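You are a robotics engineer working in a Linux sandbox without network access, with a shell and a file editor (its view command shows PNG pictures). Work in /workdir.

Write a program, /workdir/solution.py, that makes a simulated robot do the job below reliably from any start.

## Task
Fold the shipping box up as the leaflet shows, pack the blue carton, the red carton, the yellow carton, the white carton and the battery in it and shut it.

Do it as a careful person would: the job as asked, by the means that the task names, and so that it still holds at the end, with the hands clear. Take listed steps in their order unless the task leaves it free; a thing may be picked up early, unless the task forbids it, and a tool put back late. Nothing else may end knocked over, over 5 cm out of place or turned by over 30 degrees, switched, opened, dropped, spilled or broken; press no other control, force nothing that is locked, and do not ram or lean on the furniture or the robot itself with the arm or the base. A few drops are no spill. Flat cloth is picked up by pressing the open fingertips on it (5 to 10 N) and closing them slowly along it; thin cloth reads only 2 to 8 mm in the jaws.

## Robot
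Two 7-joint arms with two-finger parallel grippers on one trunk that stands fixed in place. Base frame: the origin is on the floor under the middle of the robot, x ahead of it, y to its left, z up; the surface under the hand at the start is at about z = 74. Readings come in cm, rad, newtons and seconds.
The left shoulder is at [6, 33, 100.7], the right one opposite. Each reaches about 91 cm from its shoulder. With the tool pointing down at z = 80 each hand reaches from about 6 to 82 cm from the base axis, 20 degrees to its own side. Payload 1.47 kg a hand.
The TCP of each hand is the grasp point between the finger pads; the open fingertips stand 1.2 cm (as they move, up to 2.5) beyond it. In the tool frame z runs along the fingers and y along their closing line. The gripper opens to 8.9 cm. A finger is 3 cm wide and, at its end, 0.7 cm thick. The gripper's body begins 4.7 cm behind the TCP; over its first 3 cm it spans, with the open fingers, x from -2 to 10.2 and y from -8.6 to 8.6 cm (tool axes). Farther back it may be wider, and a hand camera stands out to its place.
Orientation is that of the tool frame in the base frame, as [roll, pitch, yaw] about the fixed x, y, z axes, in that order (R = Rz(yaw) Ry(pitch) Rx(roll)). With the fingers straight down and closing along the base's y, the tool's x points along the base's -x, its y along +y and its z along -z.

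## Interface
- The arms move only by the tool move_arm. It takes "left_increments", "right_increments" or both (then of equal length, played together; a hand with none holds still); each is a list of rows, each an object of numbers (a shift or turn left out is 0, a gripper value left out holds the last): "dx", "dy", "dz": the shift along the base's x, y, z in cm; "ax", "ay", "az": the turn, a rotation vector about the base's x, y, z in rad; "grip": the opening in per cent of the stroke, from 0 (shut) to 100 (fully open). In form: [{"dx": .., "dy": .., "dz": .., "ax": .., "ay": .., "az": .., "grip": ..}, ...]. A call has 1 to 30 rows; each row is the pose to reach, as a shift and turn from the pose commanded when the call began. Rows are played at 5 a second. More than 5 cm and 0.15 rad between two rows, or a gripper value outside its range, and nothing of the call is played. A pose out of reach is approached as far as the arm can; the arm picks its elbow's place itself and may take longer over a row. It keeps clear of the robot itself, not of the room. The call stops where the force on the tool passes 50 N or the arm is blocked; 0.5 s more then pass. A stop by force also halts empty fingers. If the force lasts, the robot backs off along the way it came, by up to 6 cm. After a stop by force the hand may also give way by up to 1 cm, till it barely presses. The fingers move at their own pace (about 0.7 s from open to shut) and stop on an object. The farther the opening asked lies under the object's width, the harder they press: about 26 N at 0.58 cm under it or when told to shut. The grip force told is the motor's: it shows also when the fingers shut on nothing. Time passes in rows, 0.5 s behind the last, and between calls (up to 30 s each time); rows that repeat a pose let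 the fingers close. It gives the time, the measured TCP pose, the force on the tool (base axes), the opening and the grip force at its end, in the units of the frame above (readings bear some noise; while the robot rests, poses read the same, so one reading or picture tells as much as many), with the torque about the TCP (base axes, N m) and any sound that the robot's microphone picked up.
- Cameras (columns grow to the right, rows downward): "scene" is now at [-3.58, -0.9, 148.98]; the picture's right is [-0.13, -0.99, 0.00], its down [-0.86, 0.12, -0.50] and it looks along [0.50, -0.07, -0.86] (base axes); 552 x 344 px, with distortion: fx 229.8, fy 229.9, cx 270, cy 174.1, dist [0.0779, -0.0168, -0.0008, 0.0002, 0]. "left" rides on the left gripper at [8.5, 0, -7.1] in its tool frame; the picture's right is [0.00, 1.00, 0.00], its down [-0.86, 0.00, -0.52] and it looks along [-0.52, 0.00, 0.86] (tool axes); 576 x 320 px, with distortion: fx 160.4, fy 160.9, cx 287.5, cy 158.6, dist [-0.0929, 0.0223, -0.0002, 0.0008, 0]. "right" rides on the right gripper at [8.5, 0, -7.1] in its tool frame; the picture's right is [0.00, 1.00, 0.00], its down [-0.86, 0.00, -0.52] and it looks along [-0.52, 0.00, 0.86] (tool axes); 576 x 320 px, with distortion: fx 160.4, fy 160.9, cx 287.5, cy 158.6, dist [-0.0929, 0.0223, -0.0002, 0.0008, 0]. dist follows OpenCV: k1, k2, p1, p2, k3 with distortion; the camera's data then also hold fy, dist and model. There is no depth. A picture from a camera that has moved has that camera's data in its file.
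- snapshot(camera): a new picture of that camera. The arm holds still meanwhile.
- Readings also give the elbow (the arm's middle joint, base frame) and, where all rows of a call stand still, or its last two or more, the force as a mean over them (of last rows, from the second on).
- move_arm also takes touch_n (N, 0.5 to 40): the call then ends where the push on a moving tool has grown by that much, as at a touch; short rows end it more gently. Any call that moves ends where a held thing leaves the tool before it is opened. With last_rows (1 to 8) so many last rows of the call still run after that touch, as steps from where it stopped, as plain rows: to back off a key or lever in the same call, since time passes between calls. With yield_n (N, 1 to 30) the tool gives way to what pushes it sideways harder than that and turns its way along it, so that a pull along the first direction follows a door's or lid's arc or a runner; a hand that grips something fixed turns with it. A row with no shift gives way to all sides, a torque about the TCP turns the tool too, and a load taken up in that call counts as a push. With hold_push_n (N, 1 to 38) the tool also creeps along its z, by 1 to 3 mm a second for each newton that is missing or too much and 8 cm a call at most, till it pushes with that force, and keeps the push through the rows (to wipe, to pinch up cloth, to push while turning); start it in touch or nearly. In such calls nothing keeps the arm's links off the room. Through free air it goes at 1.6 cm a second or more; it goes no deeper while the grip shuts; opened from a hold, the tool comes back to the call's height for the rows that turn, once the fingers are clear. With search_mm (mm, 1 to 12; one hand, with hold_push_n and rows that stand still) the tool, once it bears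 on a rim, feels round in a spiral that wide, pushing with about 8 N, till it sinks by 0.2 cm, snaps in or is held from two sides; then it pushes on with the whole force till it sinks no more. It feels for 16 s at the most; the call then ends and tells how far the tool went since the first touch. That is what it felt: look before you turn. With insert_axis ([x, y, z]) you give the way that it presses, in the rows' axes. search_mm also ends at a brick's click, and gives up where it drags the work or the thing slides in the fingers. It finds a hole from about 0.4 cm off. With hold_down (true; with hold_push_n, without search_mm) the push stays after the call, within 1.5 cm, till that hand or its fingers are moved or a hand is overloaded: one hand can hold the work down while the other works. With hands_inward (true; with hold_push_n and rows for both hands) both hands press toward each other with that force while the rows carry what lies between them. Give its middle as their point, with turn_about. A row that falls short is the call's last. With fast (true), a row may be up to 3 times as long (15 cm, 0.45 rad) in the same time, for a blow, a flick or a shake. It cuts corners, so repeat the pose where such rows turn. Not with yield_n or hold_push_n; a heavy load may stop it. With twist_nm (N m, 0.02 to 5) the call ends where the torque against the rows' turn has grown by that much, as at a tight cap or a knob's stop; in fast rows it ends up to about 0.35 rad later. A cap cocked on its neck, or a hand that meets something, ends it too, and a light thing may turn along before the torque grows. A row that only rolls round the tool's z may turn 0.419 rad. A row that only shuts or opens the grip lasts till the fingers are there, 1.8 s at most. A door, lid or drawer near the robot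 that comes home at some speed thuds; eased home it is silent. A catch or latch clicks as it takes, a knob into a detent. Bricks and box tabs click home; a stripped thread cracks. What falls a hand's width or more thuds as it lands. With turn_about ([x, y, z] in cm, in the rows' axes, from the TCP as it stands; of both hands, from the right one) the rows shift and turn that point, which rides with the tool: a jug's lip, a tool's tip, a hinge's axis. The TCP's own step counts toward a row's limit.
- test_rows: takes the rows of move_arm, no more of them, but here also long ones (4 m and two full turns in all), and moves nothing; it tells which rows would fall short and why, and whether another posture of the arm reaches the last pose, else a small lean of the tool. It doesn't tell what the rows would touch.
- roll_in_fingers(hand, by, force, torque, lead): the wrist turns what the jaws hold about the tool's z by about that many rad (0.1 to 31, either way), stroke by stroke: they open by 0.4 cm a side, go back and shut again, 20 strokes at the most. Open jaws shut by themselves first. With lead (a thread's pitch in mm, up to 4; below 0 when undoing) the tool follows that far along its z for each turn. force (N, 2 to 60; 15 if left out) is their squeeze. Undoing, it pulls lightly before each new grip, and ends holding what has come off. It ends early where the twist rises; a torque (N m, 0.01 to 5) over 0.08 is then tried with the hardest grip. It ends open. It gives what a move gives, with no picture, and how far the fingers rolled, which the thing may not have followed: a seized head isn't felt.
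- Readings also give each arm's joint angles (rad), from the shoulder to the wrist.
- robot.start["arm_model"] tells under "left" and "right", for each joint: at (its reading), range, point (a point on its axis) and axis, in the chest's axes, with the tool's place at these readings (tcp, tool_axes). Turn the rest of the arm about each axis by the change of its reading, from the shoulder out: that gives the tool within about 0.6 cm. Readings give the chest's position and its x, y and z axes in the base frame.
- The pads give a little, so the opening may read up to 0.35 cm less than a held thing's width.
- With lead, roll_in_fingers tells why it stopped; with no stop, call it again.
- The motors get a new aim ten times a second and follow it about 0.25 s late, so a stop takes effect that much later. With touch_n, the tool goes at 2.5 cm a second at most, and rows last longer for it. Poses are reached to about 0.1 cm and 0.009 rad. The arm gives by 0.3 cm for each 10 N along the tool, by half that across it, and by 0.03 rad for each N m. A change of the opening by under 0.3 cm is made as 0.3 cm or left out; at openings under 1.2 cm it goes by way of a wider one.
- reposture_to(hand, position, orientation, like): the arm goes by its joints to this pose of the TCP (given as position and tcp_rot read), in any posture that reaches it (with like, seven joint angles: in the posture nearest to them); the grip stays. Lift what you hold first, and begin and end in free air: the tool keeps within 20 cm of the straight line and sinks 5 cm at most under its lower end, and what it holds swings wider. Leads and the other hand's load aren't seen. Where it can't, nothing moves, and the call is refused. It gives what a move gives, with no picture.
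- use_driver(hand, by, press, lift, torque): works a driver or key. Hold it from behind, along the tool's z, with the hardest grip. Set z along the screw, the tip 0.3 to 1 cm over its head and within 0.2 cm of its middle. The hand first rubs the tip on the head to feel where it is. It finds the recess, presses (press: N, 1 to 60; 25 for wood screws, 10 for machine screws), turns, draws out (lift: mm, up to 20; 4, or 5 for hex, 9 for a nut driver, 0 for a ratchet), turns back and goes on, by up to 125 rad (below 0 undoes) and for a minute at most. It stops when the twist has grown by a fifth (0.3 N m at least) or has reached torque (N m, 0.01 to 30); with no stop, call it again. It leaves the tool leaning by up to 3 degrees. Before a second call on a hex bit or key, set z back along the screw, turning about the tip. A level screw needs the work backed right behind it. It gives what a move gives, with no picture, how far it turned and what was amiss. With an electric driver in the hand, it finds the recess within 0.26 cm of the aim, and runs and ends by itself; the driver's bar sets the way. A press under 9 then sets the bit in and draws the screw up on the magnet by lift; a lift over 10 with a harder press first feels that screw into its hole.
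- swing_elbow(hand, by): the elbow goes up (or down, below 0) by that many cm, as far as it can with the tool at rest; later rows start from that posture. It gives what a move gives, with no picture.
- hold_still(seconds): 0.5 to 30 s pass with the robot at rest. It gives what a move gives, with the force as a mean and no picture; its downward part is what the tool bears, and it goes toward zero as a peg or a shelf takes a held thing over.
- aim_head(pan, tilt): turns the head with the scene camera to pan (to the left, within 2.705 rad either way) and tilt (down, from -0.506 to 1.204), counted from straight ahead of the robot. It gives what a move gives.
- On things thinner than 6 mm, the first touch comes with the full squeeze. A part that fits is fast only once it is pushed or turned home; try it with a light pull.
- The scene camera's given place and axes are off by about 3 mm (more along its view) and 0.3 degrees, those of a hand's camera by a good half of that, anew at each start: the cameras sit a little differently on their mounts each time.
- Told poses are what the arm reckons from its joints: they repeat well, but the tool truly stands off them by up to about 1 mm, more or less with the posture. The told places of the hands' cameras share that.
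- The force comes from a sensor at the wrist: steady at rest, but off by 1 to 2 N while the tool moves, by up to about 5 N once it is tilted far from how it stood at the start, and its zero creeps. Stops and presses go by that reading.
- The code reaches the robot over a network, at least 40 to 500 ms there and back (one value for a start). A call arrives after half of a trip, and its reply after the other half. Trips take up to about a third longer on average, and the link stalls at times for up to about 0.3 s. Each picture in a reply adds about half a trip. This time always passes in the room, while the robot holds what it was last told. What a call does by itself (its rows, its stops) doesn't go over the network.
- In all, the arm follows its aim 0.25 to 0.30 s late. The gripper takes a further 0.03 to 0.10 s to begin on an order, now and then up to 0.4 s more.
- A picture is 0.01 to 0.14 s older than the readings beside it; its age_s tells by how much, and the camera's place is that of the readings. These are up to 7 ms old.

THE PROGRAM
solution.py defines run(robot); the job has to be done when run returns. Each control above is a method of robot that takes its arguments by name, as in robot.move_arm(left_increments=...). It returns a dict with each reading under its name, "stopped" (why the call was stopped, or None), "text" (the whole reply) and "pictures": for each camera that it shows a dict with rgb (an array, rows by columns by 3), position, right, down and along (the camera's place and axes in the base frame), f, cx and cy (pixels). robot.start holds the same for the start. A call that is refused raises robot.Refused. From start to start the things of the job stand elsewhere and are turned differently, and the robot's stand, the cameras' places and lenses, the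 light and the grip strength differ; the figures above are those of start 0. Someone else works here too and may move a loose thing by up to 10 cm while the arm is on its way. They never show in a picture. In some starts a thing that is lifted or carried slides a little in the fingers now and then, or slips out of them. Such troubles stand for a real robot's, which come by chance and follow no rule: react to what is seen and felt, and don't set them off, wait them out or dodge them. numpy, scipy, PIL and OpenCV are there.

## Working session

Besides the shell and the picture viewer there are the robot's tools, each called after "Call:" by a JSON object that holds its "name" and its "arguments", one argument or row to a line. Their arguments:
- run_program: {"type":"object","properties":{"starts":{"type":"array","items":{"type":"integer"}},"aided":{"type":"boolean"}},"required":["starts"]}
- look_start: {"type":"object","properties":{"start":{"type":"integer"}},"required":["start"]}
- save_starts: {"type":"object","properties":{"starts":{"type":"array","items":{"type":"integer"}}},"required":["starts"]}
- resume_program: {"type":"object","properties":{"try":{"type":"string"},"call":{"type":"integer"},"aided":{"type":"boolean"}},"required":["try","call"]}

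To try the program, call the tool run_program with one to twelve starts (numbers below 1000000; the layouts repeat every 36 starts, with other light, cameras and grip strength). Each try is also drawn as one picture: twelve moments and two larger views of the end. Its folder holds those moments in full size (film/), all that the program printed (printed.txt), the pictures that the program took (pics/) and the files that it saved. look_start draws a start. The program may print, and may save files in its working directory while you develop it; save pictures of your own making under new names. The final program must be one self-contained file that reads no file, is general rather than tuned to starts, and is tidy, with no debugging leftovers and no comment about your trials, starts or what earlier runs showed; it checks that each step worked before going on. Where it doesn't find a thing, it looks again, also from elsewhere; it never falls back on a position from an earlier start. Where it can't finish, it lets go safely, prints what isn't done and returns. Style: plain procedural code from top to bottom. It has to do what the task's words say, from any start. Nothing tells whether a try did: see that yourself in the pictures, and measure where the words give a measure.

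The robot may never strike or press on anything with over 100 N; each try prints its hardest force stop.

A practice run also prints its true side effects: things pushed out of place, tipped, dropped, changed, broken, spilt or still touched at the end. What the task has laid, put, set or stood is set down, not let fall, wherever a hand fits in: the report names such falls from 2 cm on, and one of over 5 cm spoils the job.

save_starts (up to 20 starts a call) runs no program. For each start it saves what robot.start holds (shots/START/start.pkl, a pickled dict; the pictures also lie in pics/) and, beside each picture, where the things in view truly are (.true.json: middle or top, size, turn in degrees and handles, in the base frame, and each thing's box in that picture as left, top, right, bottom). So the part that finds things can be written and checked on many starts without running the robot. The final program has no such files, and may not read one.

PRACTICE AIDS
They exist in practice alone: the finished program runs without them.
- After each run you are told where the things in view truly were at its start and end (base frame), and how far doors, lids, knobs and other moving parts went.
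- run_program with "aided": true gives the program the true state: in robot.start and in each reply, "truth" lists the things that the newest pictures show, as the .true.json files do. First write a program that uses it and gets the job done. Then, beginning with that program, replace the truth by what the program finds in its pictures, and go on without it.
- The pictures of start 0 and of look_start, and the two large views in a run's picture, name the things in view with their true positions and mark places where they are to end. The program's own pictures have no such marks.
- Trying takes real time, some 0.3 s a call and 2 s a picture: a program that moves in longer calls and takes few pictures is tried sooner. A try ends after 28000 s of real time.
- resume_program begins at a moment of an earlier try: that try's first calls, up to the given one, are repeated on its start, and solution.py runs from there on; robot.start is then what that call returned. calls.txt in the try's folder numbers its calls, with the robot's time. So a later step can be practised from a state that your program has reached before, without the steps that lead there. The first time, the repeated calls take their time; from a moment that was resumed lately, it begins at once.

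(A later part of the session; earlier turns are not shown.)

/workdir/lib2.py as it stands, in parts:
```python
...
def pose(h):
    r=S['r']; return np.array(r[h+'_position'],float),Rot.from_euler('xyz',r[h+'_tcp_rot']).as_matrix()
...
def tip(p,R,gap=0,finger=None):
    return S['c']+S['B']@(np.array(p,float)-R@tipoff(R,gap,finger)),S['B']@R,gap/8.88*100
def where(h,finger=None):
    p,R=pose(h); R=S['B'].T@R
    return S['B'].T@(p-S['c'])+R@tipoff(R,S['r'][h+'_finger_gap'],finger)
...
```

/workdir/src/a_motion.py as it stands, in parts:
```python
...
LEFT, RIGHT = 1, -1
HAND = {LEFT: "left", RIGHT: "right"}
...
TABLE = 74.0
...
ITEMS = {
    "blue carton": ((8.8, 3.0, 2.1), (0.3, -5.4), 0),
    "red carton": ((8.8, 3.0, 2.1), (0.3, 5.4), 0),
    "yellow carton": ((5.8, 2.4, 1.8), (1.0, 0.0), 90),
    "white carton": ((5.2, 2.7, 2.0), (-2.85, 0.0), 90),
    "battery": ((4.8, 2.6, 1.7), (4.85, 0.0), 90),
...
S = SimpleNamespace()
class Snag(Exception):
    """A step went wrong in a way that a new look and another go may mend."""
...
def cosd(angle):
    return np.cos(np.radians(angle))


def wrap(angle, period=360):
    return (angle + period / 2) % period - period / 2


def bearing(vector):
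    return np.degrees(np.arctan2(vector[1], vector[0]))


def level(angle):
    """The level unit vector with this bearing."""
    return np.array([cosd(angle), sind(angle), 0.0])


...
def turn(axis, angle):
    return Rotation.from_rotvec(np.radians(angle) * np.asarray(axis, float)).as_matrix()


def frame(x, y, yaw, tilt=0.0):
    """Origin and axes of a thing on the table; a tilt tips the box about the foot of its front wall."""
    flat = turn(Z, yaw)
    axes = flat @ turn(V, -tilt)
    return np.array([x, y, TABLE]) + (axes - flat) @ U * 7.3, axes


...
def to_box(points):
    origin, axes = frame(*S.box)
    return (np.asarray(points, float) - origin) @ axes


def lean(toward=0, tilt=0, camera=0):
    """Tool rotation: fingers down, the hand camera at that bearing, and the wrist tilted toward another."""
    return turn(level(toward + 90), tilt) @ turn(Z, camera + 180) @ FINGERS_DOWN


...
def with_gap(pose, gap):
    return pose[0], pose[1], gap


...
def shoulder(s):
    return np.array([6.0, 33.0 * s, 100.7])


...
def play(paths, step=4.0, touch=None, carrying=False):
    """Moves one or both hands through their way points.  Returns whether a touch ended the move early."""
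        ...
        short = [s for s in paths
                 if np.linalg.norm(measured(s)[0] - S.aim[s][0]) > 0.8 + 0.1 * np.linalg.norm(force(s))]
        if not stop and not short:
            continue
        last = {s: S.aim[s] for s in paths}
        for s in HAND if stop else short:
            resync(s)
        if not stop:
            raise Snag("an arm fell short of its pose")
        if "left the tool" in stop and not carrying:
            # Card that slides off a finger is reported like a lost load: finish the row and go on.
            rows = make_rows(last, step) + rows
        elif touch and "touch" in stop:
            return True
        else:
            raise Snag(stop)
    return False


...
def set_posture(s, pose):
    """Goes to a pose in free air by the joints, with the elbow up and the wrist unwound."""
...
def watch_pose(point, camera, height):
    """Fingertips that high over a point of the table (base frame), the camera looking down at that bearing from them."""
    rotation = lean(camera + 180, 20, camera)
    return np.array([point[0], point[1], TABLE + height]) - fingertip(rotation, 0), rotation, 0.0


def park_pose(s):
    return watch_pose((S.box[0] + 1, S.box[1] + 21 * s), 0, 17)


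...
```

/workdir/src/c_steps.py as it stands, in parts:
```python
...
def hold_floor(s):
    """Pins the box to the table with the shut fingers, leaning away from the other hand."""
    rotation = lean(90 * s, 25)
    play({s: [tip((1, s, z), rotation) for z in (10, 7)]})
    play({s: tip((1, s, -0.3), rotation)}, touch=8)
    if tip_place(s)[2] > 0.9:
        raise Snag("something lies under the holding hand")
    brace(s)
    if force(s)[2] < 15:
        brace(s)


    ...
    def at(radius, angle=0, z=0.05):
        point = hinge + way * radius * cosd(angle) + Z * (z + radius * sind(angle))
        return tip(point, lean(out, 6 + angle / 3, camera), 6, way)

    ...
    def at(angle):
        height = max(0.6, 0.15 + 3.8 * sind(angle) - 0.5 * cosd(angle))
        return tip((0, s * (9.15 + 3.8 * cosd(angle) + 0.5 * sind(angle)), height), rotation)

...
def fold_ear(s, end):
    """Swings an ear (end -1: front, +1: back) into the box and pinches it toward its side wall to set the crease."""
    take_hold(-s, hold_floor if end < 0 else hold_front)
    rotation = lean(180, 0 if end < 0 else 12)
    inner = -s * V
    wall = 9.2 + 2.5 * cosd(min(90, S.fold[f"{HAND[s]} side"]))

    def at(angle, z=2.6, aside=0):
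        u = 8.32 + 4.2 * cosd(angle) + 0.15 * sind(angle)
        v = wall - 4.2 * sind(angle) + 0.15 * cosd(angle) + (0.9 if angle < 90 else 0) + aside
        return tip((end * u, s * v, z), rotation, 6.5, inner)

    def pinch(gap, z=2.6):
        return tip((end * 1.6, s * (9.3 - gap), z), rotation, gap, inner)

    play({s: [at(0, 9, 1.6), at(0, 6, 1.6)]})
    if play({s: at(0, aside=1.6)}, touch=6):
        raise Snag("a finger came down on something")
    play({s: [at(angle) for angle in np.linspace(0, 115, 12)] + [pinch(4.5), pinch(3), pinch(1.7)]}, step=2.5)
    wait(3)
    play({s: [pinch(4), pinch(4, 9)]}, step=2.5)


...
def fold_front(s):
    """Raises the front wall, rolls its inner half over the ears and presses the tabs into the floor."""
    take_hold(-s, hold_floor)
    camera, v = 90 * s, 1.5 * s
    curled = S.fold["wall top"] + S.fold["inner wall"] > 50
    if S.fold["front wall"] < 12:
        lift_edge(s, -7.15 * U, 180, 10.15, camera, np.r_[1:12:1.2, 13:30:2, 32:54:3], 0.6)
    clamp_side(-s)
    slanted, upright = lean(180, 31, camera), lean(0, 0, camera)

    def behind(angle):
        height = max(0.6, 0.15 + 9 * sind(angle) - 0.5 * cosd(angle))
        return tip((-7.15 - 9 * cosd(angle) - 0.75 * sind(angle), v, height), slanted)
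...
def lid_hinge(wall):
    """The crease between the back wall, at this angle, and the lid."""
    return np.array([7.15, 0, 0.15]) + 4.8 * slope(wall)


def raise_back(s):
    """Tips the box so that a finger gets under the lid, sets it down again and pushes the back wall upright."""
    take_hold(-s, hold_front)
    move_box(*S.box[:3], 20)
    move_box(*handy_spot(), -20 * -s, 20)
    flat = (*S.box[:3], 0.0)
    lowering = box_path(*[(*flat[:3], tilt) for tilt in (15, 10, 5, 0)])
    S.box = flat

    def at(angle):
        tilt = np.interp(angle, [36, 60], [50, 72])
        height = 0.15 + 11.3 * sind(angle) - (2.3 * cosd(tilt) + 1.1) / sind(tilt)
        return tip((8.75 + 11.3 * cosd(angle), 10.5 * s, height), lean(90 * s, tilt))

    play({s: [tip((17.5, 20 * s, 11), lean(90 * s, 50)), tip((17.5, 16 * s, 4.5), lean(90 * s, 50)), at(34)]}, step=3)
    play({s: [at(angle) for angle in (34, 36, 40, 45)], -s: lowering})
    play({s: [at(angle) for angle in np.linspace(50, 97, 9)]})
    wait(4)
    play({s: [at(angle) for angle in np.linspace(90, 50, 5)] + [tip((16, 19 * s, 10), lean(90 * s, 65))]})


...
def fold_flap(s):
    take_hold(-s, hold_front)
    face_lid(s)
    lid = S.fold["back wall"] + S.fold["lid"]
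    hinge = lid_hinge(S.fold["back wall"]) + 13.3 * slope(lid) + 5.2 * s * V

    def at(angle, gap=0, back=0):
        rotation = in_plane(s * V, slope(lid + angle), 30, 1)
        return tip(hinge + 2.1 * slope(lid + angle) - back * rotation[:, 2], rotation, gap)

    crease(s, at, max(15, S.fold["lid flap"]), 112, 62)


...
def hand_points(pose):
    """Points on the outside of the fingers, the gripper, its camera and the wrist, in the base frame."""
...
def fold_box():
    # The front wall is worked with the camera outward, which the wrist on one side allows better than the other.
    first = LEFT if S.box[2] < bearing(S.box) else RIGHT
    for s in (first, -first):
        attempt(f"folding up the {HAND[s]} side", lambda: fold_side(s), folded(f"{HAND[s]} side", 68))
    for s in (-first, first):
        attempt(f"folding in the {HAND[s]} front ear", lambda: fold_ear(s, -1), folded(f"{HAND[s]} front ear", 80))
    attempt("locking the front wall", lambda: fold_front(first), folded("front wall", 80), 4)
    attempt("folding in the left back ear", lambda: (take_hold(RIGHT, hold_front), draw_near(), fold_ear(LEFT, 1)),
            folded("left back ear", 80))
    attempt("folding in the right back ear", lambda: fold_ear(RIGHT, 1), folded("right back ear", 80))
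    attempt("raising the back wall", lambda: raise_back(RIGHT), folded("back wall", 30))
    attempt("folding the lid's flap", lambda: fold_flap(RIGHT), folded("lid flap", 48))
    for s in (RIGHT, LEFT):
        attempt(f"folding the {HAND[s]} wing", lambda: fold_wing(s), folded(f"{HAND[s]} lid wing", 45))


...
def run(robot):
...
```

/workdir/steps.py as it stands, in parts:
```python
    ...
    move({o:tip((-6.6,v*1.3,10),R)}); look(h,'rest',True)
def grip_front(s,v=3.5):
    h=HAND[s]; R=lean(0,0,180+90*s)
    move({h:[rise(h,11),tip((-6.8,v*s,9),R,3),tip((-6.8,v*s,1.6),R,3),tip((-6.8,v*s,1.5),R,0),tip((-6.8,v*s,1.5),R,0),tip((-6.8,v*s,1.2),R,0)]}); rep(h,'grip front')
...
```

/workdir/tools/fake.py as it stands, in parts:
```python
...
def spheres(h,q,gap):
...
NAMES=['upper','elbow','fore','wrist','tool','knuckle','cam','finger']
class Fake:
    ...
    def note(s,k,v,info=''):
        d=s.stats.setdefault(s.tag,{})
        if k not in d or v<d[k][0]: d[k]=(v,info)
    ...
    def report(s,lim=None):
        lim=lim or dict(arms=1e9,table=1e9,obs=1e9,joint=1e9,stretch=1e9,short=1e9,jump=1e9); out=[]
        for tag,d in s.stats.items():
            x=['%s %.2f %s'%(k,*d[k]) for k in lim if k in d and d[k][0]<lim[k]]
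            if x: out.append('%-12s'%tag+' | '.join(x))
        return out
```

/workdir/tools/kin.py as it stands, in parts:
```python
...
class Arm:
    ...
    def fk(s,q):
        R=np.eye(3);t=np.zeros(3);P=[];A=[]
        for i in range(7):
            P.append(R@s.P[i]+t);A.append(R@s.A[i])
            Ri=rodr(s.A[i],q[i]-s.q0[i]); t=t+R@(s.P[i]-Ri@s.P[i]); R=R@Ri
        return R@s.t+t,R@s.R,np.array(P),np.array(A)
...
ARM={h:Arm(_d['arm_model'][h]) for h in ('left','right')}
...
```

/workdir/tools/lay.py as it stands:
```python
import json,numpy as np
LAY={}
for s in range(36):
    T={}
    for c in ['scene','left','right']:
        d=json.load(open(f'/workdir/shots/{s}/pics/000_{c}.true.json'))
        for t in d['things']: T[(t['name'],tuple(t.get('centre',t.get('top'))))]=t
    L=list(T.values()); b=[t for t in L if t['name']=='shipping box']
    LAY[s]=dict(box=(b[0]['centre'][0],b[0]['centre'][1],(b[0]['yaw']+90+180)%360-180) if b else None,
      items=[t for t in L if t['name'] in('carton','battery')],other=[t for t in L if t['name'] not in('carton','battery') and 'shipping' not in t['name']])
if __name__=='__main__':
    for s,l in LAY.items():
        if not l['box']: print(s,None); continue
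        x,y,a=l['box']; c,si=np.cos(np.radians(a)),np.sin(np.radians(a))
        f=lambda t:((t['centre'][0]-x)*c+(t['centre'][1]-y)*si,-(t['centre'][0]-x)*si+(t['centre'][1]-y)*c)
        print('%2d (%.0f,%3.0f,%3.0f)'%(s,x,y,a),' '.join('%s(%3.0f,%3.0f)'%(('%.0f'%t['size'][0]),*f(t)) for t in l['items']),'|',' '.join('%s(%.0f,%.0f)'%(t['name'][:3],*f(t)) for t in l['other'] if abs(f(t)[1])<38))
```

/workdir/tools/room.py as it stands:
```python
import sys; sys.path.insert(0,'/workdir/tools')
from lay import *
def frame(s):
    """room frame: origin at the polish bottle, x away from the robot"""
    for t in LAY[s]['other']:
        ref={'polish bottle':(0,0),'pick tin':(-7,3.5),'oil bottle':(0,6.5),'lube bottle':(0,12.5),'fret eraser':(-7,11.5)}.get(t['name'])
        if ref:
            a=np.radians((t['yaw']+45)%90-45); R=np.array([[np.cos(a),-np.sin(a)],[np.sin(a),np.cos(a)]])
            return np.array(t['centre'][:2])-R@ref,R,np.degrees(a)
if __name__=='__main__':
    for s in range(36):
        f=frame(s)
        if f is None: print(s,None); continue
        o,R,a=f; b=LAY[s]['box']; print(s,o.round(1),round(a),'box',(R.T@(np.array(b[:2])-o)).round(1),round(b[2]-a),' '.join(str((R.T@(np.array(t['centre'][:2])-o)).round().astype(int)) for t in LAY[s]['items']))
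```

```bash
cd /workdir/src && cat > b_model.py <<'E'

# ---------------------------------------------------------------- the box as panels and creases

def make_panels():
    """Each panel's parent, a point on its crease, the bearing in which it leaves the crease, and its outline."""
    def both_halves(half):
        return half + [(u, -v) for u, v in reversed(half)]

    panels = {
        "floor": (None, (0, 0), 0, both_halves([(-7.15, 9.15), (7.15, 9.15)])),
        "front wall": ("floor", (-7.15, 0), 180, both_halves([(-11.97, 9.2), (-7.15, 9.2)])),
        "wall top": ("front wall", (-11.97, 0), 180, both_halves([(-12.66, 9.0), (-11.97, 9.0)])),
        "inner wall": ("wall top", (-12.66, 0), 180, both_halves([
            (-17.3, 3.2), (-17.6, 3.4), (-17.6, 6.7), (-17.3, 6.9), (-17.3, 8.6), (-12.66, 8.9)])),
        "back wall": ("floor", (7.15, 0), 0, both_halves([(7.15, 9.2), (11.95, 9.2)])),
        "lid": ("back wall", (11.95, 0), 0, both_halves([(11.95, 8.8), (25.25, 8.8)])),
        "lid flap": ("lid", (25.25, 0), 0, both_halves([(25.25, 8.2), (29.5, 7.2)])),
    }
    for s, side in HAND.items():
        for name, parent, crease, out, outline in (
                ("side", "floor", (0, 9.15), 90, [(-6.9, 9.15), (-6.9, 14.0), (6.9, 14.0), (6.9, 9.15)]),
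                ("front ear", f"{side} side", (-6.82, 0), 180,
                 [(-12.85, 9.35), (-12.85, 12.9), (-10.8, 13.8), (-6.82, 13.85), (-6.82, 9.35)]),
                ("back ear", f"{side} side", (6.82, 0), 0,
                 [(6.82, 9.35), (6.82, 13.85), (10.5, 13.85), (12.45, 12.9), (12.45, 9.35)]),
                ("lid wing", "lid", (0, 8.76), 90,
                 [(12.6, 8.76), (13.1, 10.2), (14.5, 11.4), (17.2, 12.8), (23.2, 12.8), (24.7, 8.76)])):
            panels[f"{side} {name}"] = parent, (crease[0], crease[1] * s), out * s, [(u, v * s) for u, v in outline][::s]
    return panels


PANELS = make_panels()
HALF_CARD = 0.15


def panel_frames(place, fold):
    """For each panel the shift and rotation that take its points on the flat blank to the base frame."""
    origin, axes = frame(*place)
    frames = {None: (origin + HALF_CARD * axes[:, 2], axes)}
    for name, (parent, crease, out, _) in PANELS.items():
        shift, rotation = frames[parent]
        bend, pivot = turn(level(out - 90), fold[name]), np.array([*crease, 0])
        frames[name] = shift + rotation @ (pivot - bend @ pivot), rotation @ bend
    return frames


def panel_grid(name, pitch):
    """Points spread over a panel of the flat blank."""
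    outline = np.array(PANELS[name][3], np.float32)
    low, high = outline.min(0) + 0.05, outline.max(0) - 0.05
    us, vs = (np.linspace(a, b, int((b - a) / pitch) + 2) for a, b in zip(low, high))
    return np.array([(u, v, 0) for u in us for v in vs if cv2.pointPolygonTest(outline, (u, v), False) >= 0])


GRIDS = {name: panel_grid(name, 0.7) for name in PANELS}


def box_points():
    frames = panel_frames(S.box, S.fold)
    return np.vstack([frames[name][0] + grid @ frames[name][1].T for name, grid in GRIDS.items()])


def ground(x, y):
    """The height of what an item at this place lies on."""
    u, v, _ = to_box((x, y, TABLE))
    return 2 * HALF_CARD if abs(u) < 7 and abs(v) < 9 else 0.0


# ---------------------------------------------------------------- what stands in the way

CELL, CELLS = 0.5, 121


def map_cells(centre):
    steps = (np.arange(CELLS) - CELLS // 2) * CELL
    return np.stack(np.meshgrid(centre[0] + steps, centre[1] + steps, indexing="ij"), -1)


def cell_of(centre, points):
    return tuple(np.clip(np.round((points[:, :2] - centre) / CELL).astype(int) + CELLS // 2, 0, CELLS - 1).T)


def footprint(cells, name, margin):
    x, y, yaw, size = S.items[name]
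    local = np.abs((cells - (x, y)) @ turn(Z, yaw)[:2, :2])
    return (local < np.array(size[:2]) / 2 + margin).all(-1)


def height_map(name):
    """How high things stand round an item, which is itself left out."""
    centre = np.array(S.items[name][:2])
    cells = map_cells(centre)
    heights = clutter_heights(cells)
    for other in S.items:
        heights[footprint(cells, other, 1.0)] = 0
    for other in set(S.items) - {name}:
        heights[footprint(cells, other, 0)] = S.items[other][3][2] + ground(*S.items[other][:2])
    card = box_points()
    card = card[card[:, 2] > TABLE + 1]
    np.maximum.at(heights, cell_of(centre, card), card[:, 2] - TABLE)
    return centre, heights, ndimage.maximum_filter(heights, 3), ndimage.maximum_filter(heights, 7)


def collisions(heights, points):
    """A measure of how many of the points are in or near something."""
    cells, z = cell_of(heights[0], points), points[:, 2] - TABLE
    inside, near = (z < heights[2][cells]).sum(), ((z < heights[3][cells] + 1) & (heights[3][cells] > 0)).sum()
    return np.sqrt(inside) + 0.1 * np.sqrt(near) + (z < 0.1).sum()


def elbow_room(heights, point):
    """The distance from a point to the nearest thing."""
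    taken = map_cells(heights[0])[heights[1] > 0]
    return np.linalg.norm(taken - point[:2], axis=1).min() if len(taken) else np.inf


def visit_item(name):
    """Brings a hand's camera over an item and finds out how it lies.  Returns that hand."""
    point = np.array([*S.items[name][:2], TABLE])
    v = to_box(point)[1]
    s = int(np.sign(v)) if abs(v) > 10 else LEFT if point[1] > S.box[1] else RIGHT
    if ground(*point[:2]):
        s = RIGHT if ITEMS[name][1][1] < 0 or name == "yellow carton" else LEFT
    away = (point - shoulder(s)) * [1, 1, 0]
    camera = bearing(away)
    watch = watch_pose(shoulder(s) + level(camera) * min(np.linalg.norm(away) - 5, 68), camera, 15)
    high = lambda pose: (pose[0] + 5 * Z, *pose[1:])
    play({s: [high(park_pose(s)), high(watch), watch]})
    look_at_item(s, name)
    return s
E
cat > ../tools/fake2.py <<'E'
"""Runs the built program on the kinematic stand-in with true geometry; reports margins."""
import sys,io,contextlib,types; sys.path.insert(0,'/workdir/tools')
import numpy as np
import fake
from fake import Fake,spheres,NAMES
from kin import ARM
from lay import LAY
from room import frame as room
def build():
    src=''.join(open('/workdir/src/'+f).read() for f in ('a_motion.py','b_model.py','c_steps.py'))
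    src=src.replace('raise Snag(stop)','raise  Snag(stop)').replace('raise Snag("an arm','print("an arm').replace('raise Snag(','str(')
    m=types.ModuleType('m'); exec(compile(src,'prog','exec'),m.__dict__); return m
AFTER={'left side':{'left side':80},'right side':{'right side':80},'left front ear':{'left front ear':97},'right front ear':{'right front ear':97},
 'locking':{'front wall':90,'wall top':92,'inner wall':88,'left side':90,'right side':90,'left front ear':90,'right front ear':90},'left back ear':{'left back ear':96},'right back ear':{'right back ear':96},
 'back wall':{'back wall':42},"lid's flap":{'lid flap':63},'left wing':{'left lid wing':58},'right wing':{'right lid wing':58},'lowering':{'back wall':90,'lid':57,'left lid wing':85,'right lid wing':85},'tucking':{'lid':90,'lid flap':90}}
def origin(s):
    f=room(s)
    if f: return f[0]
    return {21:np.array([39.2,47.]),23:np.array([39.2,42.])}[s]
def items(s):
    x,y,a=LAY[s]['box']; out={}
    for t in LAY[s]['items']:
        v=-(t['centre'][0]-x)*np.sin(np.radians(a))+(t['centre'][1]-y)*np.cos(np.radians(a))
        n={8.8:'red carton' if v>0 else 'blue carton',5.8:'yellow carton',5.2:'white carton',4.8:'battery'}[t['size'][0]]
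        out[n]=(t['centre'][0],t['centre'][1],t['yaw'],tuple(t['size']))
    return out
def clutter(o,P,grow=0):
    """true height of the fixed things at base xy"""
    x,y=P[...,0]-o[0],P[...,1]-o[1]; H=np.zeros(x.shape)
    for cx,cy,r,h in ((0,0,1.6,6.8),(0,0,1.0,8.8),(0,6.5,1.3,7.6),(0,12.5,1.3,6),(-7,3.5,2.1,2.8),(-7,11.5,2.3,3),(17,4.5,7,5.7),(17,4.5,9.5,2.5)):
        H=np.maximum(H,h*(np.hypot(x-cx,y-cy)<r+grow))
    H=np.maximum(H,np.where((y<-16+grow)&(y>-64-grow)&(x>41-grow)&(x<52),np.minimum(30,1+(x-41+grow)*3.7),0))
    H=np.maximum(H,np.where((y>0-grow)&(y<50)&(x>30-grow)&(x<42),np.minimum(30,1+(x-30+grow)*3.7),0))
    return H
class F(Fake):
    def check(s):
        m=s.m; sp={h:spheres(h,s.q[h],s.g[h]) for h in ARM}; a,b=sp['left'],sp['right']
        D=np.linalg.norm(a[:,None,:3]-b[None,:,:3],axis=2)-a[:,None,3]-b[None,:,3]; i,j=np.unravel_index(D.argmin(),D.shape)
        s.note('arms',D[i,j],NAMES[int(a[i,4])]+'/'+NAMES[int(b[j,4])])
        for h,a in sp.items():
            t,R,P,A=ARM[h].fk(s.q[h]); k=a[a[:,4]<4]; z=k[:,2]-k[:,3]-74-clutter(s.o,k,4); s.note('links',z.min(),h[0]+NAMES[int(k[z.argmin(),4])])
            pts=m.hand_points((t,R,s.g[h]))
            for grow in (0,1,2):
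                H=clutter(s.o,pts,grow); hit=(H>0)&(pts[:,2]-74<H+grow)
                if hit.any(): s.note('obs',grow,'%s%d@%s'%(h[0],np.argmax(hit),(pts[np.argmax(hit)]-[*s.o,74]).round().astype(int))); break
            z=pts[54:,2]-74; s.note('table',z.min(),h[0])
            if hasattr(m.S,'fold'):
              for n in m.S.items:
                if n in s.tag: continue
                hit=m.footprint(pts[:,:2],n,0.1)&(pts[:,2]-74<m.S.items[n][3][2])
                if hit.any(): s.note('item',-1,h[0]+':'+n[:3])
              if s.tag.startswith(('pack','place','square')) or s.transit:
                B=m.box_points(); B=B[B[:,2]>79.5]
                if len(B):
                    d=np.linalg.norm(pts[:,None]-B[None,::2],axis=2).min(1); s.note('lid',d.min(),'%s%d'%(h[0],d.argmin()))
            mg=np.minimum(s.q[h]-ARM[h].lo,ARM[h].hi-s.q[h]); s.note('joint',mg.min(),h[0]+str(mg.argmin()+1))
            s.note('stretch',70.1-np.linalg.norm(P[5]-P[1])-5.2,h[0])
def go(n,upto=None,its=None):
    m=build(); r=F(n); r.m=m; r.o=origin(n); r.transit=False; S=m.S; r.log=[]; r.calls=0
    def stage(t):
        r.tag=t.replace('folding ','').replace('the ','').replace('packing','pack'); r.full=t; r.log.append((r.tag,round(r.t),np.round(S.box).astype(int).tolist() if hasattr(S,'box') else ''))
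        if upto and upto in t: raise SystemExit
    def survey():
        stage('survey'); S.box=(*LAY[n]['box'],0.); S.blank=np.array(S.box); S.fold={k:0. for k in m.PANELS}; S.items=its or items(n); S.table_front=r.o[0]-13.3
        for s in (1,-1): m.play({s:m.with_gap(S.aim[s],0)}); m.set_posture(s,m.park_pose(s))
    park=m.park
    def park2(*h):
        if sys._getframe(1).f_code.co_name=='attempt':
            for k,v in AFTER.items():
                if k in r.full and not r.full.startswith('pack'): S.fold.update(v)
        r.transit=True; park(*h); r.transit=False
    cg=m.choose_grip
    def choose(s,name,h):
        g=cg(s,name,h)
        if g.tilt or not g.direct or abs(m.wrap(g.camera-S.items[name][2],180))>1 or g.gap<g.width+1.5: r.log.append(('GRIP',name[:3],'skew %.0f tilt %d gap %.1f'%(m.wrap(g.camera-S.items[name][2],180),g.tilt,g.gap),g.direct))
        return g
    m.stage=stage; m.survey=survey; m.park=park2; m.choose_grip=choose; m.look_at_box=lambda:None; m.look_at_item=lambda s,n:None; m.brace=lambda *a:None
    m.clutter_heights=lambda c:clutter(r.o,c,0.3)
    r.Refused=Fake.Refused
    try: m.run(r)
    except SystemExit: pass
    return r
LIM=dict(arms=4.5,links=3,obs=2,table=1.5,item=0,lid=1.5,joint=0.15,stretch=1.0,short=-0.15,jump=-0.45)
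def one(n):
    b=io.StringIO()
    with contextlib.redirect_stdout(b): r=go(n)
    return '== %d %s t=%.0f %s\n'%(n,np.round(LAY[n]['box']),r.t,' '.join(str(l) for l in r.log if l[0]=='GRIP'))+''.join('   '+l+'\n' for l in r.report(LIM))+b.getvalue()[:300]
if __name__=='__main__':
    from multiprocessing import Pool
    L=[int(a) for a in sys.argv[1:]] or range(36)
    with Pool(2) as p:
        for t in p.imap(one,L): print(t,end='',flush=True)
E
cd /workdir && export OMP_NUM_THREADS=1 OPENBLAS_NUM_THREADS=1 && time python3 tools/fake2.py 26 16
```

```text
== 26 [43. -6. -5.] t=506 ('GRIP', 'bat', 'skew 15 tilt 14 gap 5.5', True)
   up right sidearms 2.54 knuckle/knuckle
   up left sidearms 2.55 knuckle/knuckle
   in left front eararms 0.73 knuckle/knuckle
   in right front eararms 0.73 knuckle/knuckle
   locking front wallarms 2.23 knuckle/cam
   in left back eararms 0.28 knuckle/cam
   in right back eararms 0.28 cam/knuckle
   raising back walljoint 0.07 l7
   right wing  jump -0.67 r7
   left wing   jump -0.54 l5
   pack batteryobs 1.00 l34@[30  0  6]
   tucking in flaparms 2.88 cam/cammultiprocessing.pool.RemoteTraceback: 
"""
Traceback (most recent call last):
  File "/workdir/tools/fake2.py", line 86, in one
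    with contextlib.redirect_stdout(b): r=go(n)
                                          ~~^^^
  File "/workdir/tools/fake2.py", line 80, in go
    try: m.run(r)
         ~~~~~^^^
  File "prog", line 1029, in run
  File "prog", line 986, in fold_box
  File "prog", line 955, in attempt
  File "prog", line 986, in <lambda>
  File "prog", line 590, in fold_front
  File "prog", line 576, in clamp_side
  File "prog", line 215, in play
TypeError: argument of type 'NoneType' is not iterable
"""

The above exception was the direct cause of the following exception:

Traceback (most recent call last):
  File "/workdir/tools/fake2.py", line 92, in <module>
    for t in p.imap(one,L): print(t,end='',flush=True)
             ~~~~~~^^^^^^^
TypeError: argument of type 'NoneType' is not iterable

real	0m8.904s
user	0m9.226s
sys	0m0.657s
```

```bash
cd /workdir && export OMP_NUM_THREADS=1 && cat > /tmp/old.py <<'E'
import sys,io,contextlib; sys.path.insert(0,'/workdir/tools')
from fake import *
src=open('/workdir/lib2.py').read()+open('/workdir/steps.py').read().replace('raise SystemExit','pass')
g={}; exec(src,g); g['brace']=lambda *a:None
r=Fake(26); b=io.StringIO()
with contextlib.redirect_stdout(b):
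    g['begin'](r); g['setbox']((43,-6.3),-5); g['home']()
    def T(t): r.tag=t
    T('side'); g['hold'](-1,0,0); g['side'](1); T('ear00'); g['ear'](1,-1); g['away'](1); g['away'](-1)
    T('ear'); g['hold'](1,2,1.5); g['ear'](-1,-1); T('front'); g['front'](-1); T('seat'); g['seat'](-1)
    T('x'); g['away'](1); g['grip_front'](-1); T('bear'); g['ear'](1,1); T('x'); g['away'](1); g['leave'](-1); g['away'](-1); T('tuck'); g['tuck'](1)
for t,d in r.stats.items(): print(t,d['arms'])
E
python3 /tmp/old.py; grep -h -B1 -A1 "other arm" runs/*/printed.txt | cut -c1-300 | head; wc -l src/*
```

```text
 (np.float64(27.75105918108732), 'knuckle/cam')
side (np.float64(1.8453796661295012), 'knuckle/knuckle')
ear00 (np.float64(-0.07992487725800679), 'knuckle/knuckle')
ear (np.float64(1.844237976109885), 'knuckle/knuckle')
front (np.float64(2.9137509860262263), 'wrist/wrist')
seat (np.float64(3.0046237261748745), 'knuckle/cam')
x (np.float64(3.7527529103268638), 'knuckle/tool')
bear (np.float64(3.217181504647475), 'knuckle/knuckle')
tuck (np.float64(2.8724647004367547), 'cam/cam')
   NOTE stops so far: 1, the hardest at 50 N
   NOTE stopped in row 7 (right hand): the force on the tool passed its limit at 50 N (the readings are from after the stop) (hand on the other arm); the commanded pose is now the measured one
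   NOTE stops so far: 2, the hardest at 50 N
   NOTE stopped in row 12 (right hand): the force on the tool passed its limit at 50 N (the readings are from after the stop) (hand on the other arm); the commanded pose is now the measured one
   hold right tip [ 1.22 -1.28  7.7 ] F [-0.93 -3.09  1.3 ] gap 0.0 t 52.2 q [-0.13  0.06  0.61  2.48  0.78  0.48 -0.09]
   NOTE stops so far: 3, the hardest at 50 N
   NOTE stopped in row 3 (left hand): the force on the tool passed its limit at 50 N (the readings are from after the stop) (hand on the other arm); the commanded pose is now the measured one
   NOTE stops so far: 3, the hardest at 50 N
--
  box[43.7, -6.5, 74.1] -5/0  : fw=94 iw=53 lbe=-1 lfe=123 ls=81 rbe=-1 rfe=126 rs=81 wt=36
  256 src/a_motion.py
  130 src/b_model.py
  647 src/c_steps.py
 1033 total
```

```bash
cd /workdir && export OMP_NUM_THREADS=1 && python3 - <<'E'
import re
p='tools/fake2.py'; s=open(p).read()
s=s.replace("""replace('raise Snag("an arm','print("an arm')""","""replace('raise Snag("an arm','return str("an arm')""")
s=s.replace("r.log.append((r.tag,round(r.t),","r.log.append((r.tag,r.q['left'].round(1),r.q['right'].round(1),round(r.t),")
open(p,'w').write(s)
p='tools/fake.py'; s=open(p).read(); s=s.replace("'%-12s'%tag","'%-22s'%tag"); open(p,'w').write(s)
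p='src/c_steps.py'; s=open(p).read()
s=s.replace("tip((1, s, z), rotation) for z in (10, 7)","tip((1.5, 1.8 * s, z), rotation) for z in (10, 7)").replace("tip((1, s, -0.3), rotation)","tip((1.5, 1.8 * s, -0.3), rotation)")
s=s.replace("""    rotation = lean(180, 0 if end < 0 else 12)
    inner = -s * V""","""    inner = -s * V""")
s=s.replace("return tip((end * u, s * v, z), rotation, 6.5, inner)","return tip((end * u, s * v, z), lean(180, max(0, 12 * end * cosd(min(angle, 90)))), 6.5, inner)")
s=s.replace("return tip((end * 1.6, s * (9.3 - gap), z), rotation, gap, inner)","return tip((end * 1.6, s * (9.3 - gap), z), lean(), gap, inner)")
open(p,'w').write(s)
E
cat > /tmp/d.py <<'E'
import sys; sys.path.insert(0,'/workdir/tools')
from fake2 import *
r=go(int(sys.argv[1]))
for l in r.log: print(*l)
print('\n'.join(r.report(LIM)))
E
python3 /tmp/d.py 26; python3 /tmp/d.py 16
```

```text
survey [ 1.8 -0.6 -1.3  2.1 -0.6  1.3 -2.4] [-1.2  0.5  1.6  1.8 -0.5  1.3 -2.6] 0 
up right side [ 0.2 -0.3  0.3  2.6 -0.1  0.6  0.6] [ 0.2 -0.5 -0.   2.7 -0.1  0.6  0.3] 12 [43, -6, -5, 0]
up left side [ 0.4  0.5  0.3  2.2  0.7  0.3 -0.1] [-0.1 -0.5  0.3  2.7  0.2  0.6  0. ] 44 [43, -6, -5, 0]
in left front ear [ 0.2 -0.3  0.3  2.6 -0.1  0.6  0.6] [ 0.1  0.3  0.4  2.4  1.   0.3 -0.3] 82 [43, -6, -5, 0]
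in right front ear [ 0.3 -0.3  0.2  2.6 -0.2  0.6  0.6] [ 0.1  0.3  0.4  2.4  1.   0.3 -0.3] 97 [43, -6, -5, 0]
locking front wall [ 0.4  0.5  0.3  2.2  0.7  0.4 -0.1] [-0.2 -0.6  0.4  2.7  0.3  0.6 -0. ] 120 [43, -6, -5, 0]
in left back ear [ 0.2 -0.4  0.4  2.6 -0.1  0.6  0.6] [-0.2 -0.6  0.4  2.7  0.3  0.6 -0. ] 177 [43, -6, -5, 0]
in right back ear [ 0.1 -0.4  0.5  2.6 -0.   0.6  0.5] [ 0.8  0.  -0.2  2.7  1.2  0.4 -2. ] 198 [43, -6, -5, 0]
raising back wall [ 0.9  0.2 -0.1  2.4  1.1  0.4 -1.9] [-0.3 -0.6  0.5  2.7  0.3  0.6 -0.1] 225 [43, -6, -5, 0]
lid's flap [ 0.8  0.2 -0.2  2.5  0.9  0.6 -2.2] [-0.3 -0.6  0.6  2.7  0.4  0.6  0.1] 248 [43, 0, -20, 0]
right wing [ 0.8  0.2 -0.2  2.5  0.9  0.6 -2.2] [ 0.2 -0.5  0.1  2.7 -0.1  0.6  0.4] 272 [43, 0, -20, 0]
left wing [ 0.8  0.2 -0.2  2.5  0.9  0.6 -2.2] [ 1.  -0.5 -0.6  2.7 -0.7  0.7  0.9] 291 [43, 0, -20, 0]
place [ 0.3 -0.4  0.1  2.7 -0.2  0.6  0.5] [ 2.2 -0.8 -1.9  2.5 -0.7  0.5 -1. ] 325 [43, 0, 20, 0]
pack blue carton [ 0.3 -0.4  0.1  2.7 -0.2  0.6  0.5] [ 0.9 -0.5 -0.5  2.7 -0.6  0.7  0.8] 333 [43, 0, 0, 0]
pack red carton [ 0.3 -0.4  0.1  2.7 -0.2  0.6  0.5] [ 0.2 -0.5  0.1  2.7 -0.1  0.6  0.4] 360 [43, 0, 0, 0]
pack yellow carton [ 0.7 -0.5 -0.4  2.7 -0.5  0.6  0.7] [ 0.2 -0.5  0.1  2.7 -0.1  0.6  0.4] 384 [43, 0, 0, 0]
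pack white carton [ 0.7 -0.5 -0.4  2.7 -0.5  0.6  0.7] [ 0.  -0.5  0.3  2.7  0.1  0.6  0.3] 413 [43, 0, 0, 0]
pack battery [ 0.9 -0.5 -0.5  2.7 -0.6  0.7  0.8] [ 0.  -0.5  0.3  2.7  0.1  0.6  0.3] 437 [43, 0, 0, 0]
GRIP bat skew 15 tilt 14 gap 5.5 True
square [ 0.8 -0.5 -0.4  2.7 -0.5  0.7  0.8] [ 0.  -0.5  0.3  2.7  0.1  0.6  0.3] 463 [43, 0, 0, 0]
lowering wings into box [ 0.8 -0.5 -0.4  2.7 -0.5  0.7  0.8] [ 0.  -0.5  0.3  2.7  0.1  0.6  0.3] 463 [43, 0, 0, 0]
tucking in flap [ 0.7 -0.5 -0.3  2.7 -0.4  0.6  0.7] [-0.1 -0.5  0.5  2.7  0.2  0.6  0.2] 481 [43, 0, 0, 0]
up right side         arms 3.41 knuckle/knuckle
up left side          arms 3.41 knuckle/knuckle
in left front ear     arms 1.59 knuckle/knuckle
in right front ear    arms 1.59 knuckle/knuckle
locking front wall    arms 2.23 knuckle/cam
in left back ear      arms 1.81 knuckle/cam
in right back ear     arms 1.81 cam/knuckle
raising back wall     joint 0.00 l7
right wing            joint 0.00 r1 | jump -0.73 r7
left wing             jump -0.49 l7
pack battery          obs 1.00 l34@[30  0  6]
tucking in flap       arms 2.89 cam/cam
survey [ 0.6 -0.1  0.1  1.9  0.   1.4 -2.4] [ 1.3 -0.7 -0.7  2.1 -0.5  1.6 -2.4] 0 
up right side [ 0.4  0.4  0.2  1.7 -0.4  0.8  0.8] [ 0.1  0.1 -0.2  2.1  0.1  0.6 -0.3] 11 [61, -20, -8, 0]
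up left side [ 0.4  1.2  0.4  0.8 -0.   0.9  0.4] [-0.1  0.1 -0.1  2.1  0.1  0.6 -0.2] 44 [61, -20, -8, 0]
in left front ear [ 0.3  0.4  0.3  1.7 -0.4  0.8  0.8] [-0.   0.6  0.1  1.9  0.6  0.7 -0.3] 80 [61, -20, -8, 0]
in right front ear [ 0.4  0.4  0.2  1.7 -0.4  0.8  0.8] [-0.   0.6  0.1  1.9  0.6  0.7 -0.3] 95 [61, -20, -8, 0]
locking front wall [ 0.4  1.3  0.5  0.8 -0.1  0.9  0.4] [-0.1  0.1 -0.1  2.1  0.1  0.6 -0.2] 118 [61, -20, -8, 0]
in left back ear [ 0.4  0.4  0.2  1.7 -0.4  0.8  0.8] [ 0.1  0.1 -0.2  2.1  0.1  0.6 -0.3] 205 [61, -20, -8, 0]
in right back ear [ 0.4  0.1  0.2  2.1 -0.4  0.7  0.9] [ 0.1  0.1  0.1  2.6  0.9  0.5 -2.1] 229 [51, -18, -8, 0]
raising back wall [ 0.2  0.6  0.6  2.   0.1  0.4 -1.1] [-0.4 -0.2  0.2  2.5  0.2  0.5 -0.3] 256 [51, -18, -8, 0]
lid's flap [-0.4  0.6  1.   2.3 -0.2  0.4 -1.2] [-0.4 -0.4  0.5  2.6  0.3  0.6 -0.1] 279 [46, -8, -20, 0]
right wing [-0.4  0.6  1.   2.3 -0.2  0.4 -1.2] [ 0.2 -0.4 -0.1  2.7 -0.1  0.5  0.2] 304 [46, -8, -20, 0]
left wing [-0.4  0.6  1.   2.3 -0.2  0.4 -1.2] [ 0.4 -0.4 -0.3  2.6 -0.3  0.6  0.3] 322 [46, -8, -20, 0]
place [ 0.7 -0.2 -0.2  2.5 -0.4  0.6  0.8] [ 2.1 -0.5 -1.9  2.5 -0.1  0.5 -1.6] 360 [46, -8, 20, 0]
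pack blue carton [ 0.7 -0.2 -0.2  2.5 -0.4  0.6  0.8] [ 0.3 -0.4 -0.4  2.7 -0.2  0.5  0.1] 367 [46, -15, 0, 0]
pack red carton [ 0.8 -0.1 -0.1  2.3 -0.4  0.6  0.9] [ 0.4 -0.4 -0.5  2.6 -0.4  0.6  0.2] 389 [46, -15, 0, 0]
pack yellow carton [ 1.1 -0.1 -0.4  2.3 -0.4  0.7  0.9] [ 0.4 -0.4 -0.5  2.6 -0.4  0.6  0.2] 412 [46, -15, 0, 0]
pack white carton [ 1.1 -0.1 -0.4  2.3 -0.4  0.7  0.9] [ 0.4 -0.4 -0.5  2.6 -0.3  0.6  0.1] 438 [46, -15, 0, 0]
pack battery [ 0.3 -0.1  0.4  2.3 -0.3  0.6  0.9] [ 0.4 -0.4 -0.5  2.6 -0.3  0.6  0.1] 465 [46, -15, 0, 0]
GRIP bat skew 0 tilt 14 gap 4.6 True
square [ 0.3 -0.1  0.4  2.3 -0.3  0.6  0.9] [ 0.4 -0.4 -0.5  2.6 -0.3  0.6  0.1] 490 [46, -15, 0, 0]
lowering wings into box [ 0.3 -0.1  0.4  2.3 -0.3  0.6  0.9] [ 0.4 -0.4 -0.3  2.6 -0.3  0.6  0.3] 504 [46, -8, 0, 0]
tucking in flap [-0.1 -0.2  0.6  2.5 -0.1  0.6  0.6] [ 0.3 -0.4 -0.2  2.6 -0.2  0.5  0.3] 522 [46, -8, 0, 0]
up right side         arms 3.43 knuckle/knuckle
up left side          arms 3.42 knuckle/knuckle
in left front ear     arms 1.60 knuckle/knuckle | stretch 0.72 l
in right front ear    arms 1.59 knuckle/knuckle
locking front wall    arms -8.32 tool/tool | obs 0.00 l48@[20 -1  4] | joint 0.00 r7 | stretch 0.04 l | short -35.50 l | jump -1.03 l7
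in left back ear      arms 1.85 knuckle/cam
in right back ear     arms 1.81 cam/knuckle
right wing            jump -0.52 r5
left wing             jump -0.50 l5
tucking in flap       arms 2.26 cam/fore
```

```bash
cd /workdir && export OMP_NUM_THREADS=1 && cat > /tmp/f.py <<'E'
import sys; sys.path.insert(0,'/workdir/tools')
import fake2
from fake2 import *
b0=fake2.build
def one(a):
    n,first=a
    def build():
        m=b0()
        def fb():
            m.S.fold.update({'left side':80,'right side':80}); m.stage('front'); m.fold_front(first); raise SystemExit
        m.fold_box=fb; return m
    fake2.build=build; r=go(n); d=r.stats['front']
    return ' '.join('%s %5.2f %s'%(k[:3],d[k][0],d[k][1][:3]) for k in ('arms','joint','stretch','jump'))
if __name__=='__main__':
    from multiprocessing import Pool
    with Pool(2) as p: R=p.map(one,[(n,f) for n in range(36) for f in (1,-1)])
    for n in range(36):
        x,y,a=LAY[n]['box']; w=[a+90*s-np.degrees(np.arctan2(y-33*s,x-6)) for s in (1,-1)]
        print('%2d %3.0f %3.0f %3.0f'%(n,x,y,a),'w %4.0f'%w[0],R[2*n],'|| w %4.0f'%w[1],R[2*n+1])
E
python3 /tmp/f.py
```

```text
 0  50  -1 -20 w  108 arm  2.23 cam joi  0.00 l7 str 22.44 r jum -0.46 l3 || w -147 arm  1.16 wri joi  0.00 r7 str 16.04 l jum -0.22 r7
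 1  39  -0  15 w  150 arm  2.05 wri joi  0.00 l7 str 26.01 r jum -1.51 l3 || w -120 arm  2.25 knu joi  0.06 r4 str 29.82 l jum -0.45 l5
 2  41  -1  28 w  162 arm  0.13 wri joi  0.00 l7 str 22.32 l jum -1.46 l1 || w -104 arm  2.25 knu joi  0.00 r4 str 28.31 r jum -0.73 r5
 3  48  -8  -9 w  125 arm  2.23 cam joi  0.00 l7 str 18.28 l jum -1.03 l1 || w -130 arm  2.23 knu joi  0.00 r7 str 14.96 l jum -0.21 r1
 4  50   6  -6 w  116 arm  2.23 cam joi  0.00 l7 str 16.71 r jum -0.37 l1 || w -137 arm  1.75 wri joi  0.00 r7 str 17.72 r jum -0.37 r1
 5  58  -2   2 w  126 arm  2.23 cam joi  0.00 l7 str 12.85 r jum -0.58 l1 || w -119 arm  2.23 knu joi  0.00 r7 str 11.48 l jum -1.14 r1
 6  49   8 -10 w  111 arm  2.23 cam joi  0.00 l4 str 17.39 r jum -0.41 l1 || w -144 arm  0.84 wri joi  0.00 r7 str 17.02 r jum -0.26 r1
 7  50   9  29 w  148 arm  1.61 wri joi  0.00 l7 str 10.20 r jum -0.28 l3 || w -105 arm  2.23 knu joi  0.00 r7 str 16.96 r jum -1.08 r1
 8  44   0   2 w  133 arm  2.23 cam joi  0.00 l7 str 24.07 r jum -0.52 l5 || w -129 arm  2.23 knu joi  0.00 r7 str 24.64 l jum -0.33 r3
 9  56   6 -20 w   98 arm  2.23 cam joi  0.00 l7 str 13.27 r jum -0.67 l1 || w -148 arm -0.37 for joi  0.00 r7 str 12.03 r jum -0.22 r7
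10  52  -1 -20 w  107 arm  2.23 cam joi  0.00 l7 str 20.65 l jum -0.52 l3 || w -145 arm  1.16 wri joi  0.00 r7 str 14.08 l jum -0.22 r7
11  58  -2  -1 w  123 arm  2.23 cam joi  0.00 l7 str 13.22 r jum -0.77 l1 || w -122 arm  2.23 knu joi  0.00 r7 str 11.52 l jum -0.97 r1
12  45   8  -3 w  119 arm  2.23 cam joi  0.04 l4 str 18.90 r jum -0.42 l5 || w -139 arm  1.88 wri joi  0.00 r7 str 19.41 r jum -0.30 r1
13  54 -14  15 w  149 arm -1.58 wri joi  0.00 l7 str  8.21 l jum -0.19 l7 || w  -96 arm  2.24 knu joi  0.00 r4 str  9.65 l jum -0.69 r5
14  52  -3 -18 w  110 arm  2.23 cam joi  0.00 l7 str 19.49 l jum -0.81 l3 || w -142 arm  1.70 wri joi  0.00 r7 str 13.45 l jum -0.25 r1
15  54   9  21 w  138 arm  2.07 wri joi  0.00 l7 str  8.52 r jum -0.25 l1 || w -110 arm  2.23 knu joi  0.00 r7 str 14.46 r jum -1.19 r1
16  61 -20  -8 w  126 arm  0.90 wri joi  0.00 l7 str  1.18 l jum -0.19 l1 || w -112 arm -8.29 too joi  0.00 r7 str  0.04 l jum -1.03 l7
17  51   6 -12 w  109 arm  2.23 cam joi  0.00 l7 str 16.73 r jum -0.85 l3 || w -142 arm  0.92 wri joi  0.00 r7 str 16.60 r jum -0.28 r1
18  57  -4 -28 w   98 arm  2.23 cam joi  0.00 l7 str 14.93 l jum -1.63 l3 || w -148 arm  0.49 wri joi  0.00 r7 str  7.25 l jum -0.23 r7
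19  57   8  -9 w  107 arm  2.23 cam joi  0.00 l7 str 10.40 r jum -0.74 l3 || w -138 arm  0.82 wri joi  0.00 r7 str 11.21 r jum -0.31 r1
20  45 -12 -10 w  129 arm  2.23 cam joi  0.00 l7 str 17.81 l jum -0.71 l1 || w -129 arm  2.23 knu joi  0.00 r7 str 15.24 l jum -0.50 r5
21  47   8 -20 w  101 arm  2.23 cam joi  0.00 l4 str 19.29 r jum -1.68 l3 || w -155 arm -0.86 for joi  0.00 r7 str 16.35 r jum -0.48 r3
22  46  -0  19 w  148 arm  1.23 wri joi  0.00 l7 str 19.23 r jum -0.25 l3 || w -110 arm  2.23 knu joi  0.07 r4 str 24.54 l jum -0.41 r1
23  49  -4   1 w  132 arm  2.23 cam joi  0.00 l7 str 20.73 l jum -0.56 l1 || w -124 arm  2.23 knu joi  0.00 r7 str 18.62 l jum -0.27 r3
24  50 -12   2 w  138 arm  1.16 wri joi  0.00 l7 str 14.15 l jum -0.34 l1 || w -114 arm  2.23 knu joi  0.01 r4 str 13.27 l jum -0.38 r1
25  51  -5 -39 w   91 arm  2.23 cam joi  0.16 l4 str 18.51 l jum -0.64 r5 || w -161 arm -0.62 for joi  0.00 r7 str  9.94 l jum -0.54 r1
26  43  -6  -5 w  132 arm  2.23 cam joi  0.00 l7 str 22.78 l jum -0.37 l1 || w -131 arm  2.23 knu joi  0.00 r7 str 20.73 l jum -0.37 r5
27  46  -1  -3 w  127 arm  2.23 cam joi  0.00 l7 str 23.33 r jum -1.05 l5 || w -132 arm  2.23 knu joi  0.00 r7 str 21.86 l jum -0.32 r1
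28  58   0   1 w  123 arm  2.23 cam joi  0.00 l7 str 11.88 r jum -0.80 l1 || w -121 arm  2.23 knu joi  0.00 r7 str 12.17 l jum -0.83 r1
29  46   4  -9 w  117 arm  2.23 cam joi  0.00 l7 str 21.39 r jum -0.35 l1 || w -141 arm  1.83 wri joi  0.00 r7 str 21.51 r jum -0.24 r1
30  46  -5  -1 w  133 arm  2.23 cam joi  0.00 l7 str 21.45 l jum -0.46 l1 || w -126 arm  2.23 knu joi  0.00 r7 str 19.51 l jum -0.25 r1
31  48  -5  19 w  151 arm  0.27 wri joi  0.00 l7 str 18.98 l jum -0.33 l1 || w -105 arm  2.23 knu joi  0.00 r4 str 20.96 l jum -0.77 r5
32  45 -10  15 w  152 arm -0.10 wri joi  0.00 l7 str 17.34 l jum -0.42 l3 || w -106 arm  2.22 knu joi  0.00 r4 str 19.61 l jum -0.85 r6
33  56  -8  16 w  145 arm -0.18 wri joi  0.00 l7 str 11.03 l jum -0.23 l1 || w -100 arm  2.23 knu joi  0.00 r7 str 11.71 l jum -0.56 r1
34  50   6 -34 w   87 arm  2.23 cam joi  0.00 l4 str 19.68 r jum -0.76 r5 || w -166 arm -2.72 for joi  0.00 r7 str 12.47 r jum -0.43 r3
35  56   6 -32 w   86 arm  2.23 cam joi  0.35 l5 str 15.15 r jum -0.78 l5 || w -160 arm -2.70 for joi  0.00 r7 str 11.02 r jum -0.27 r3
```

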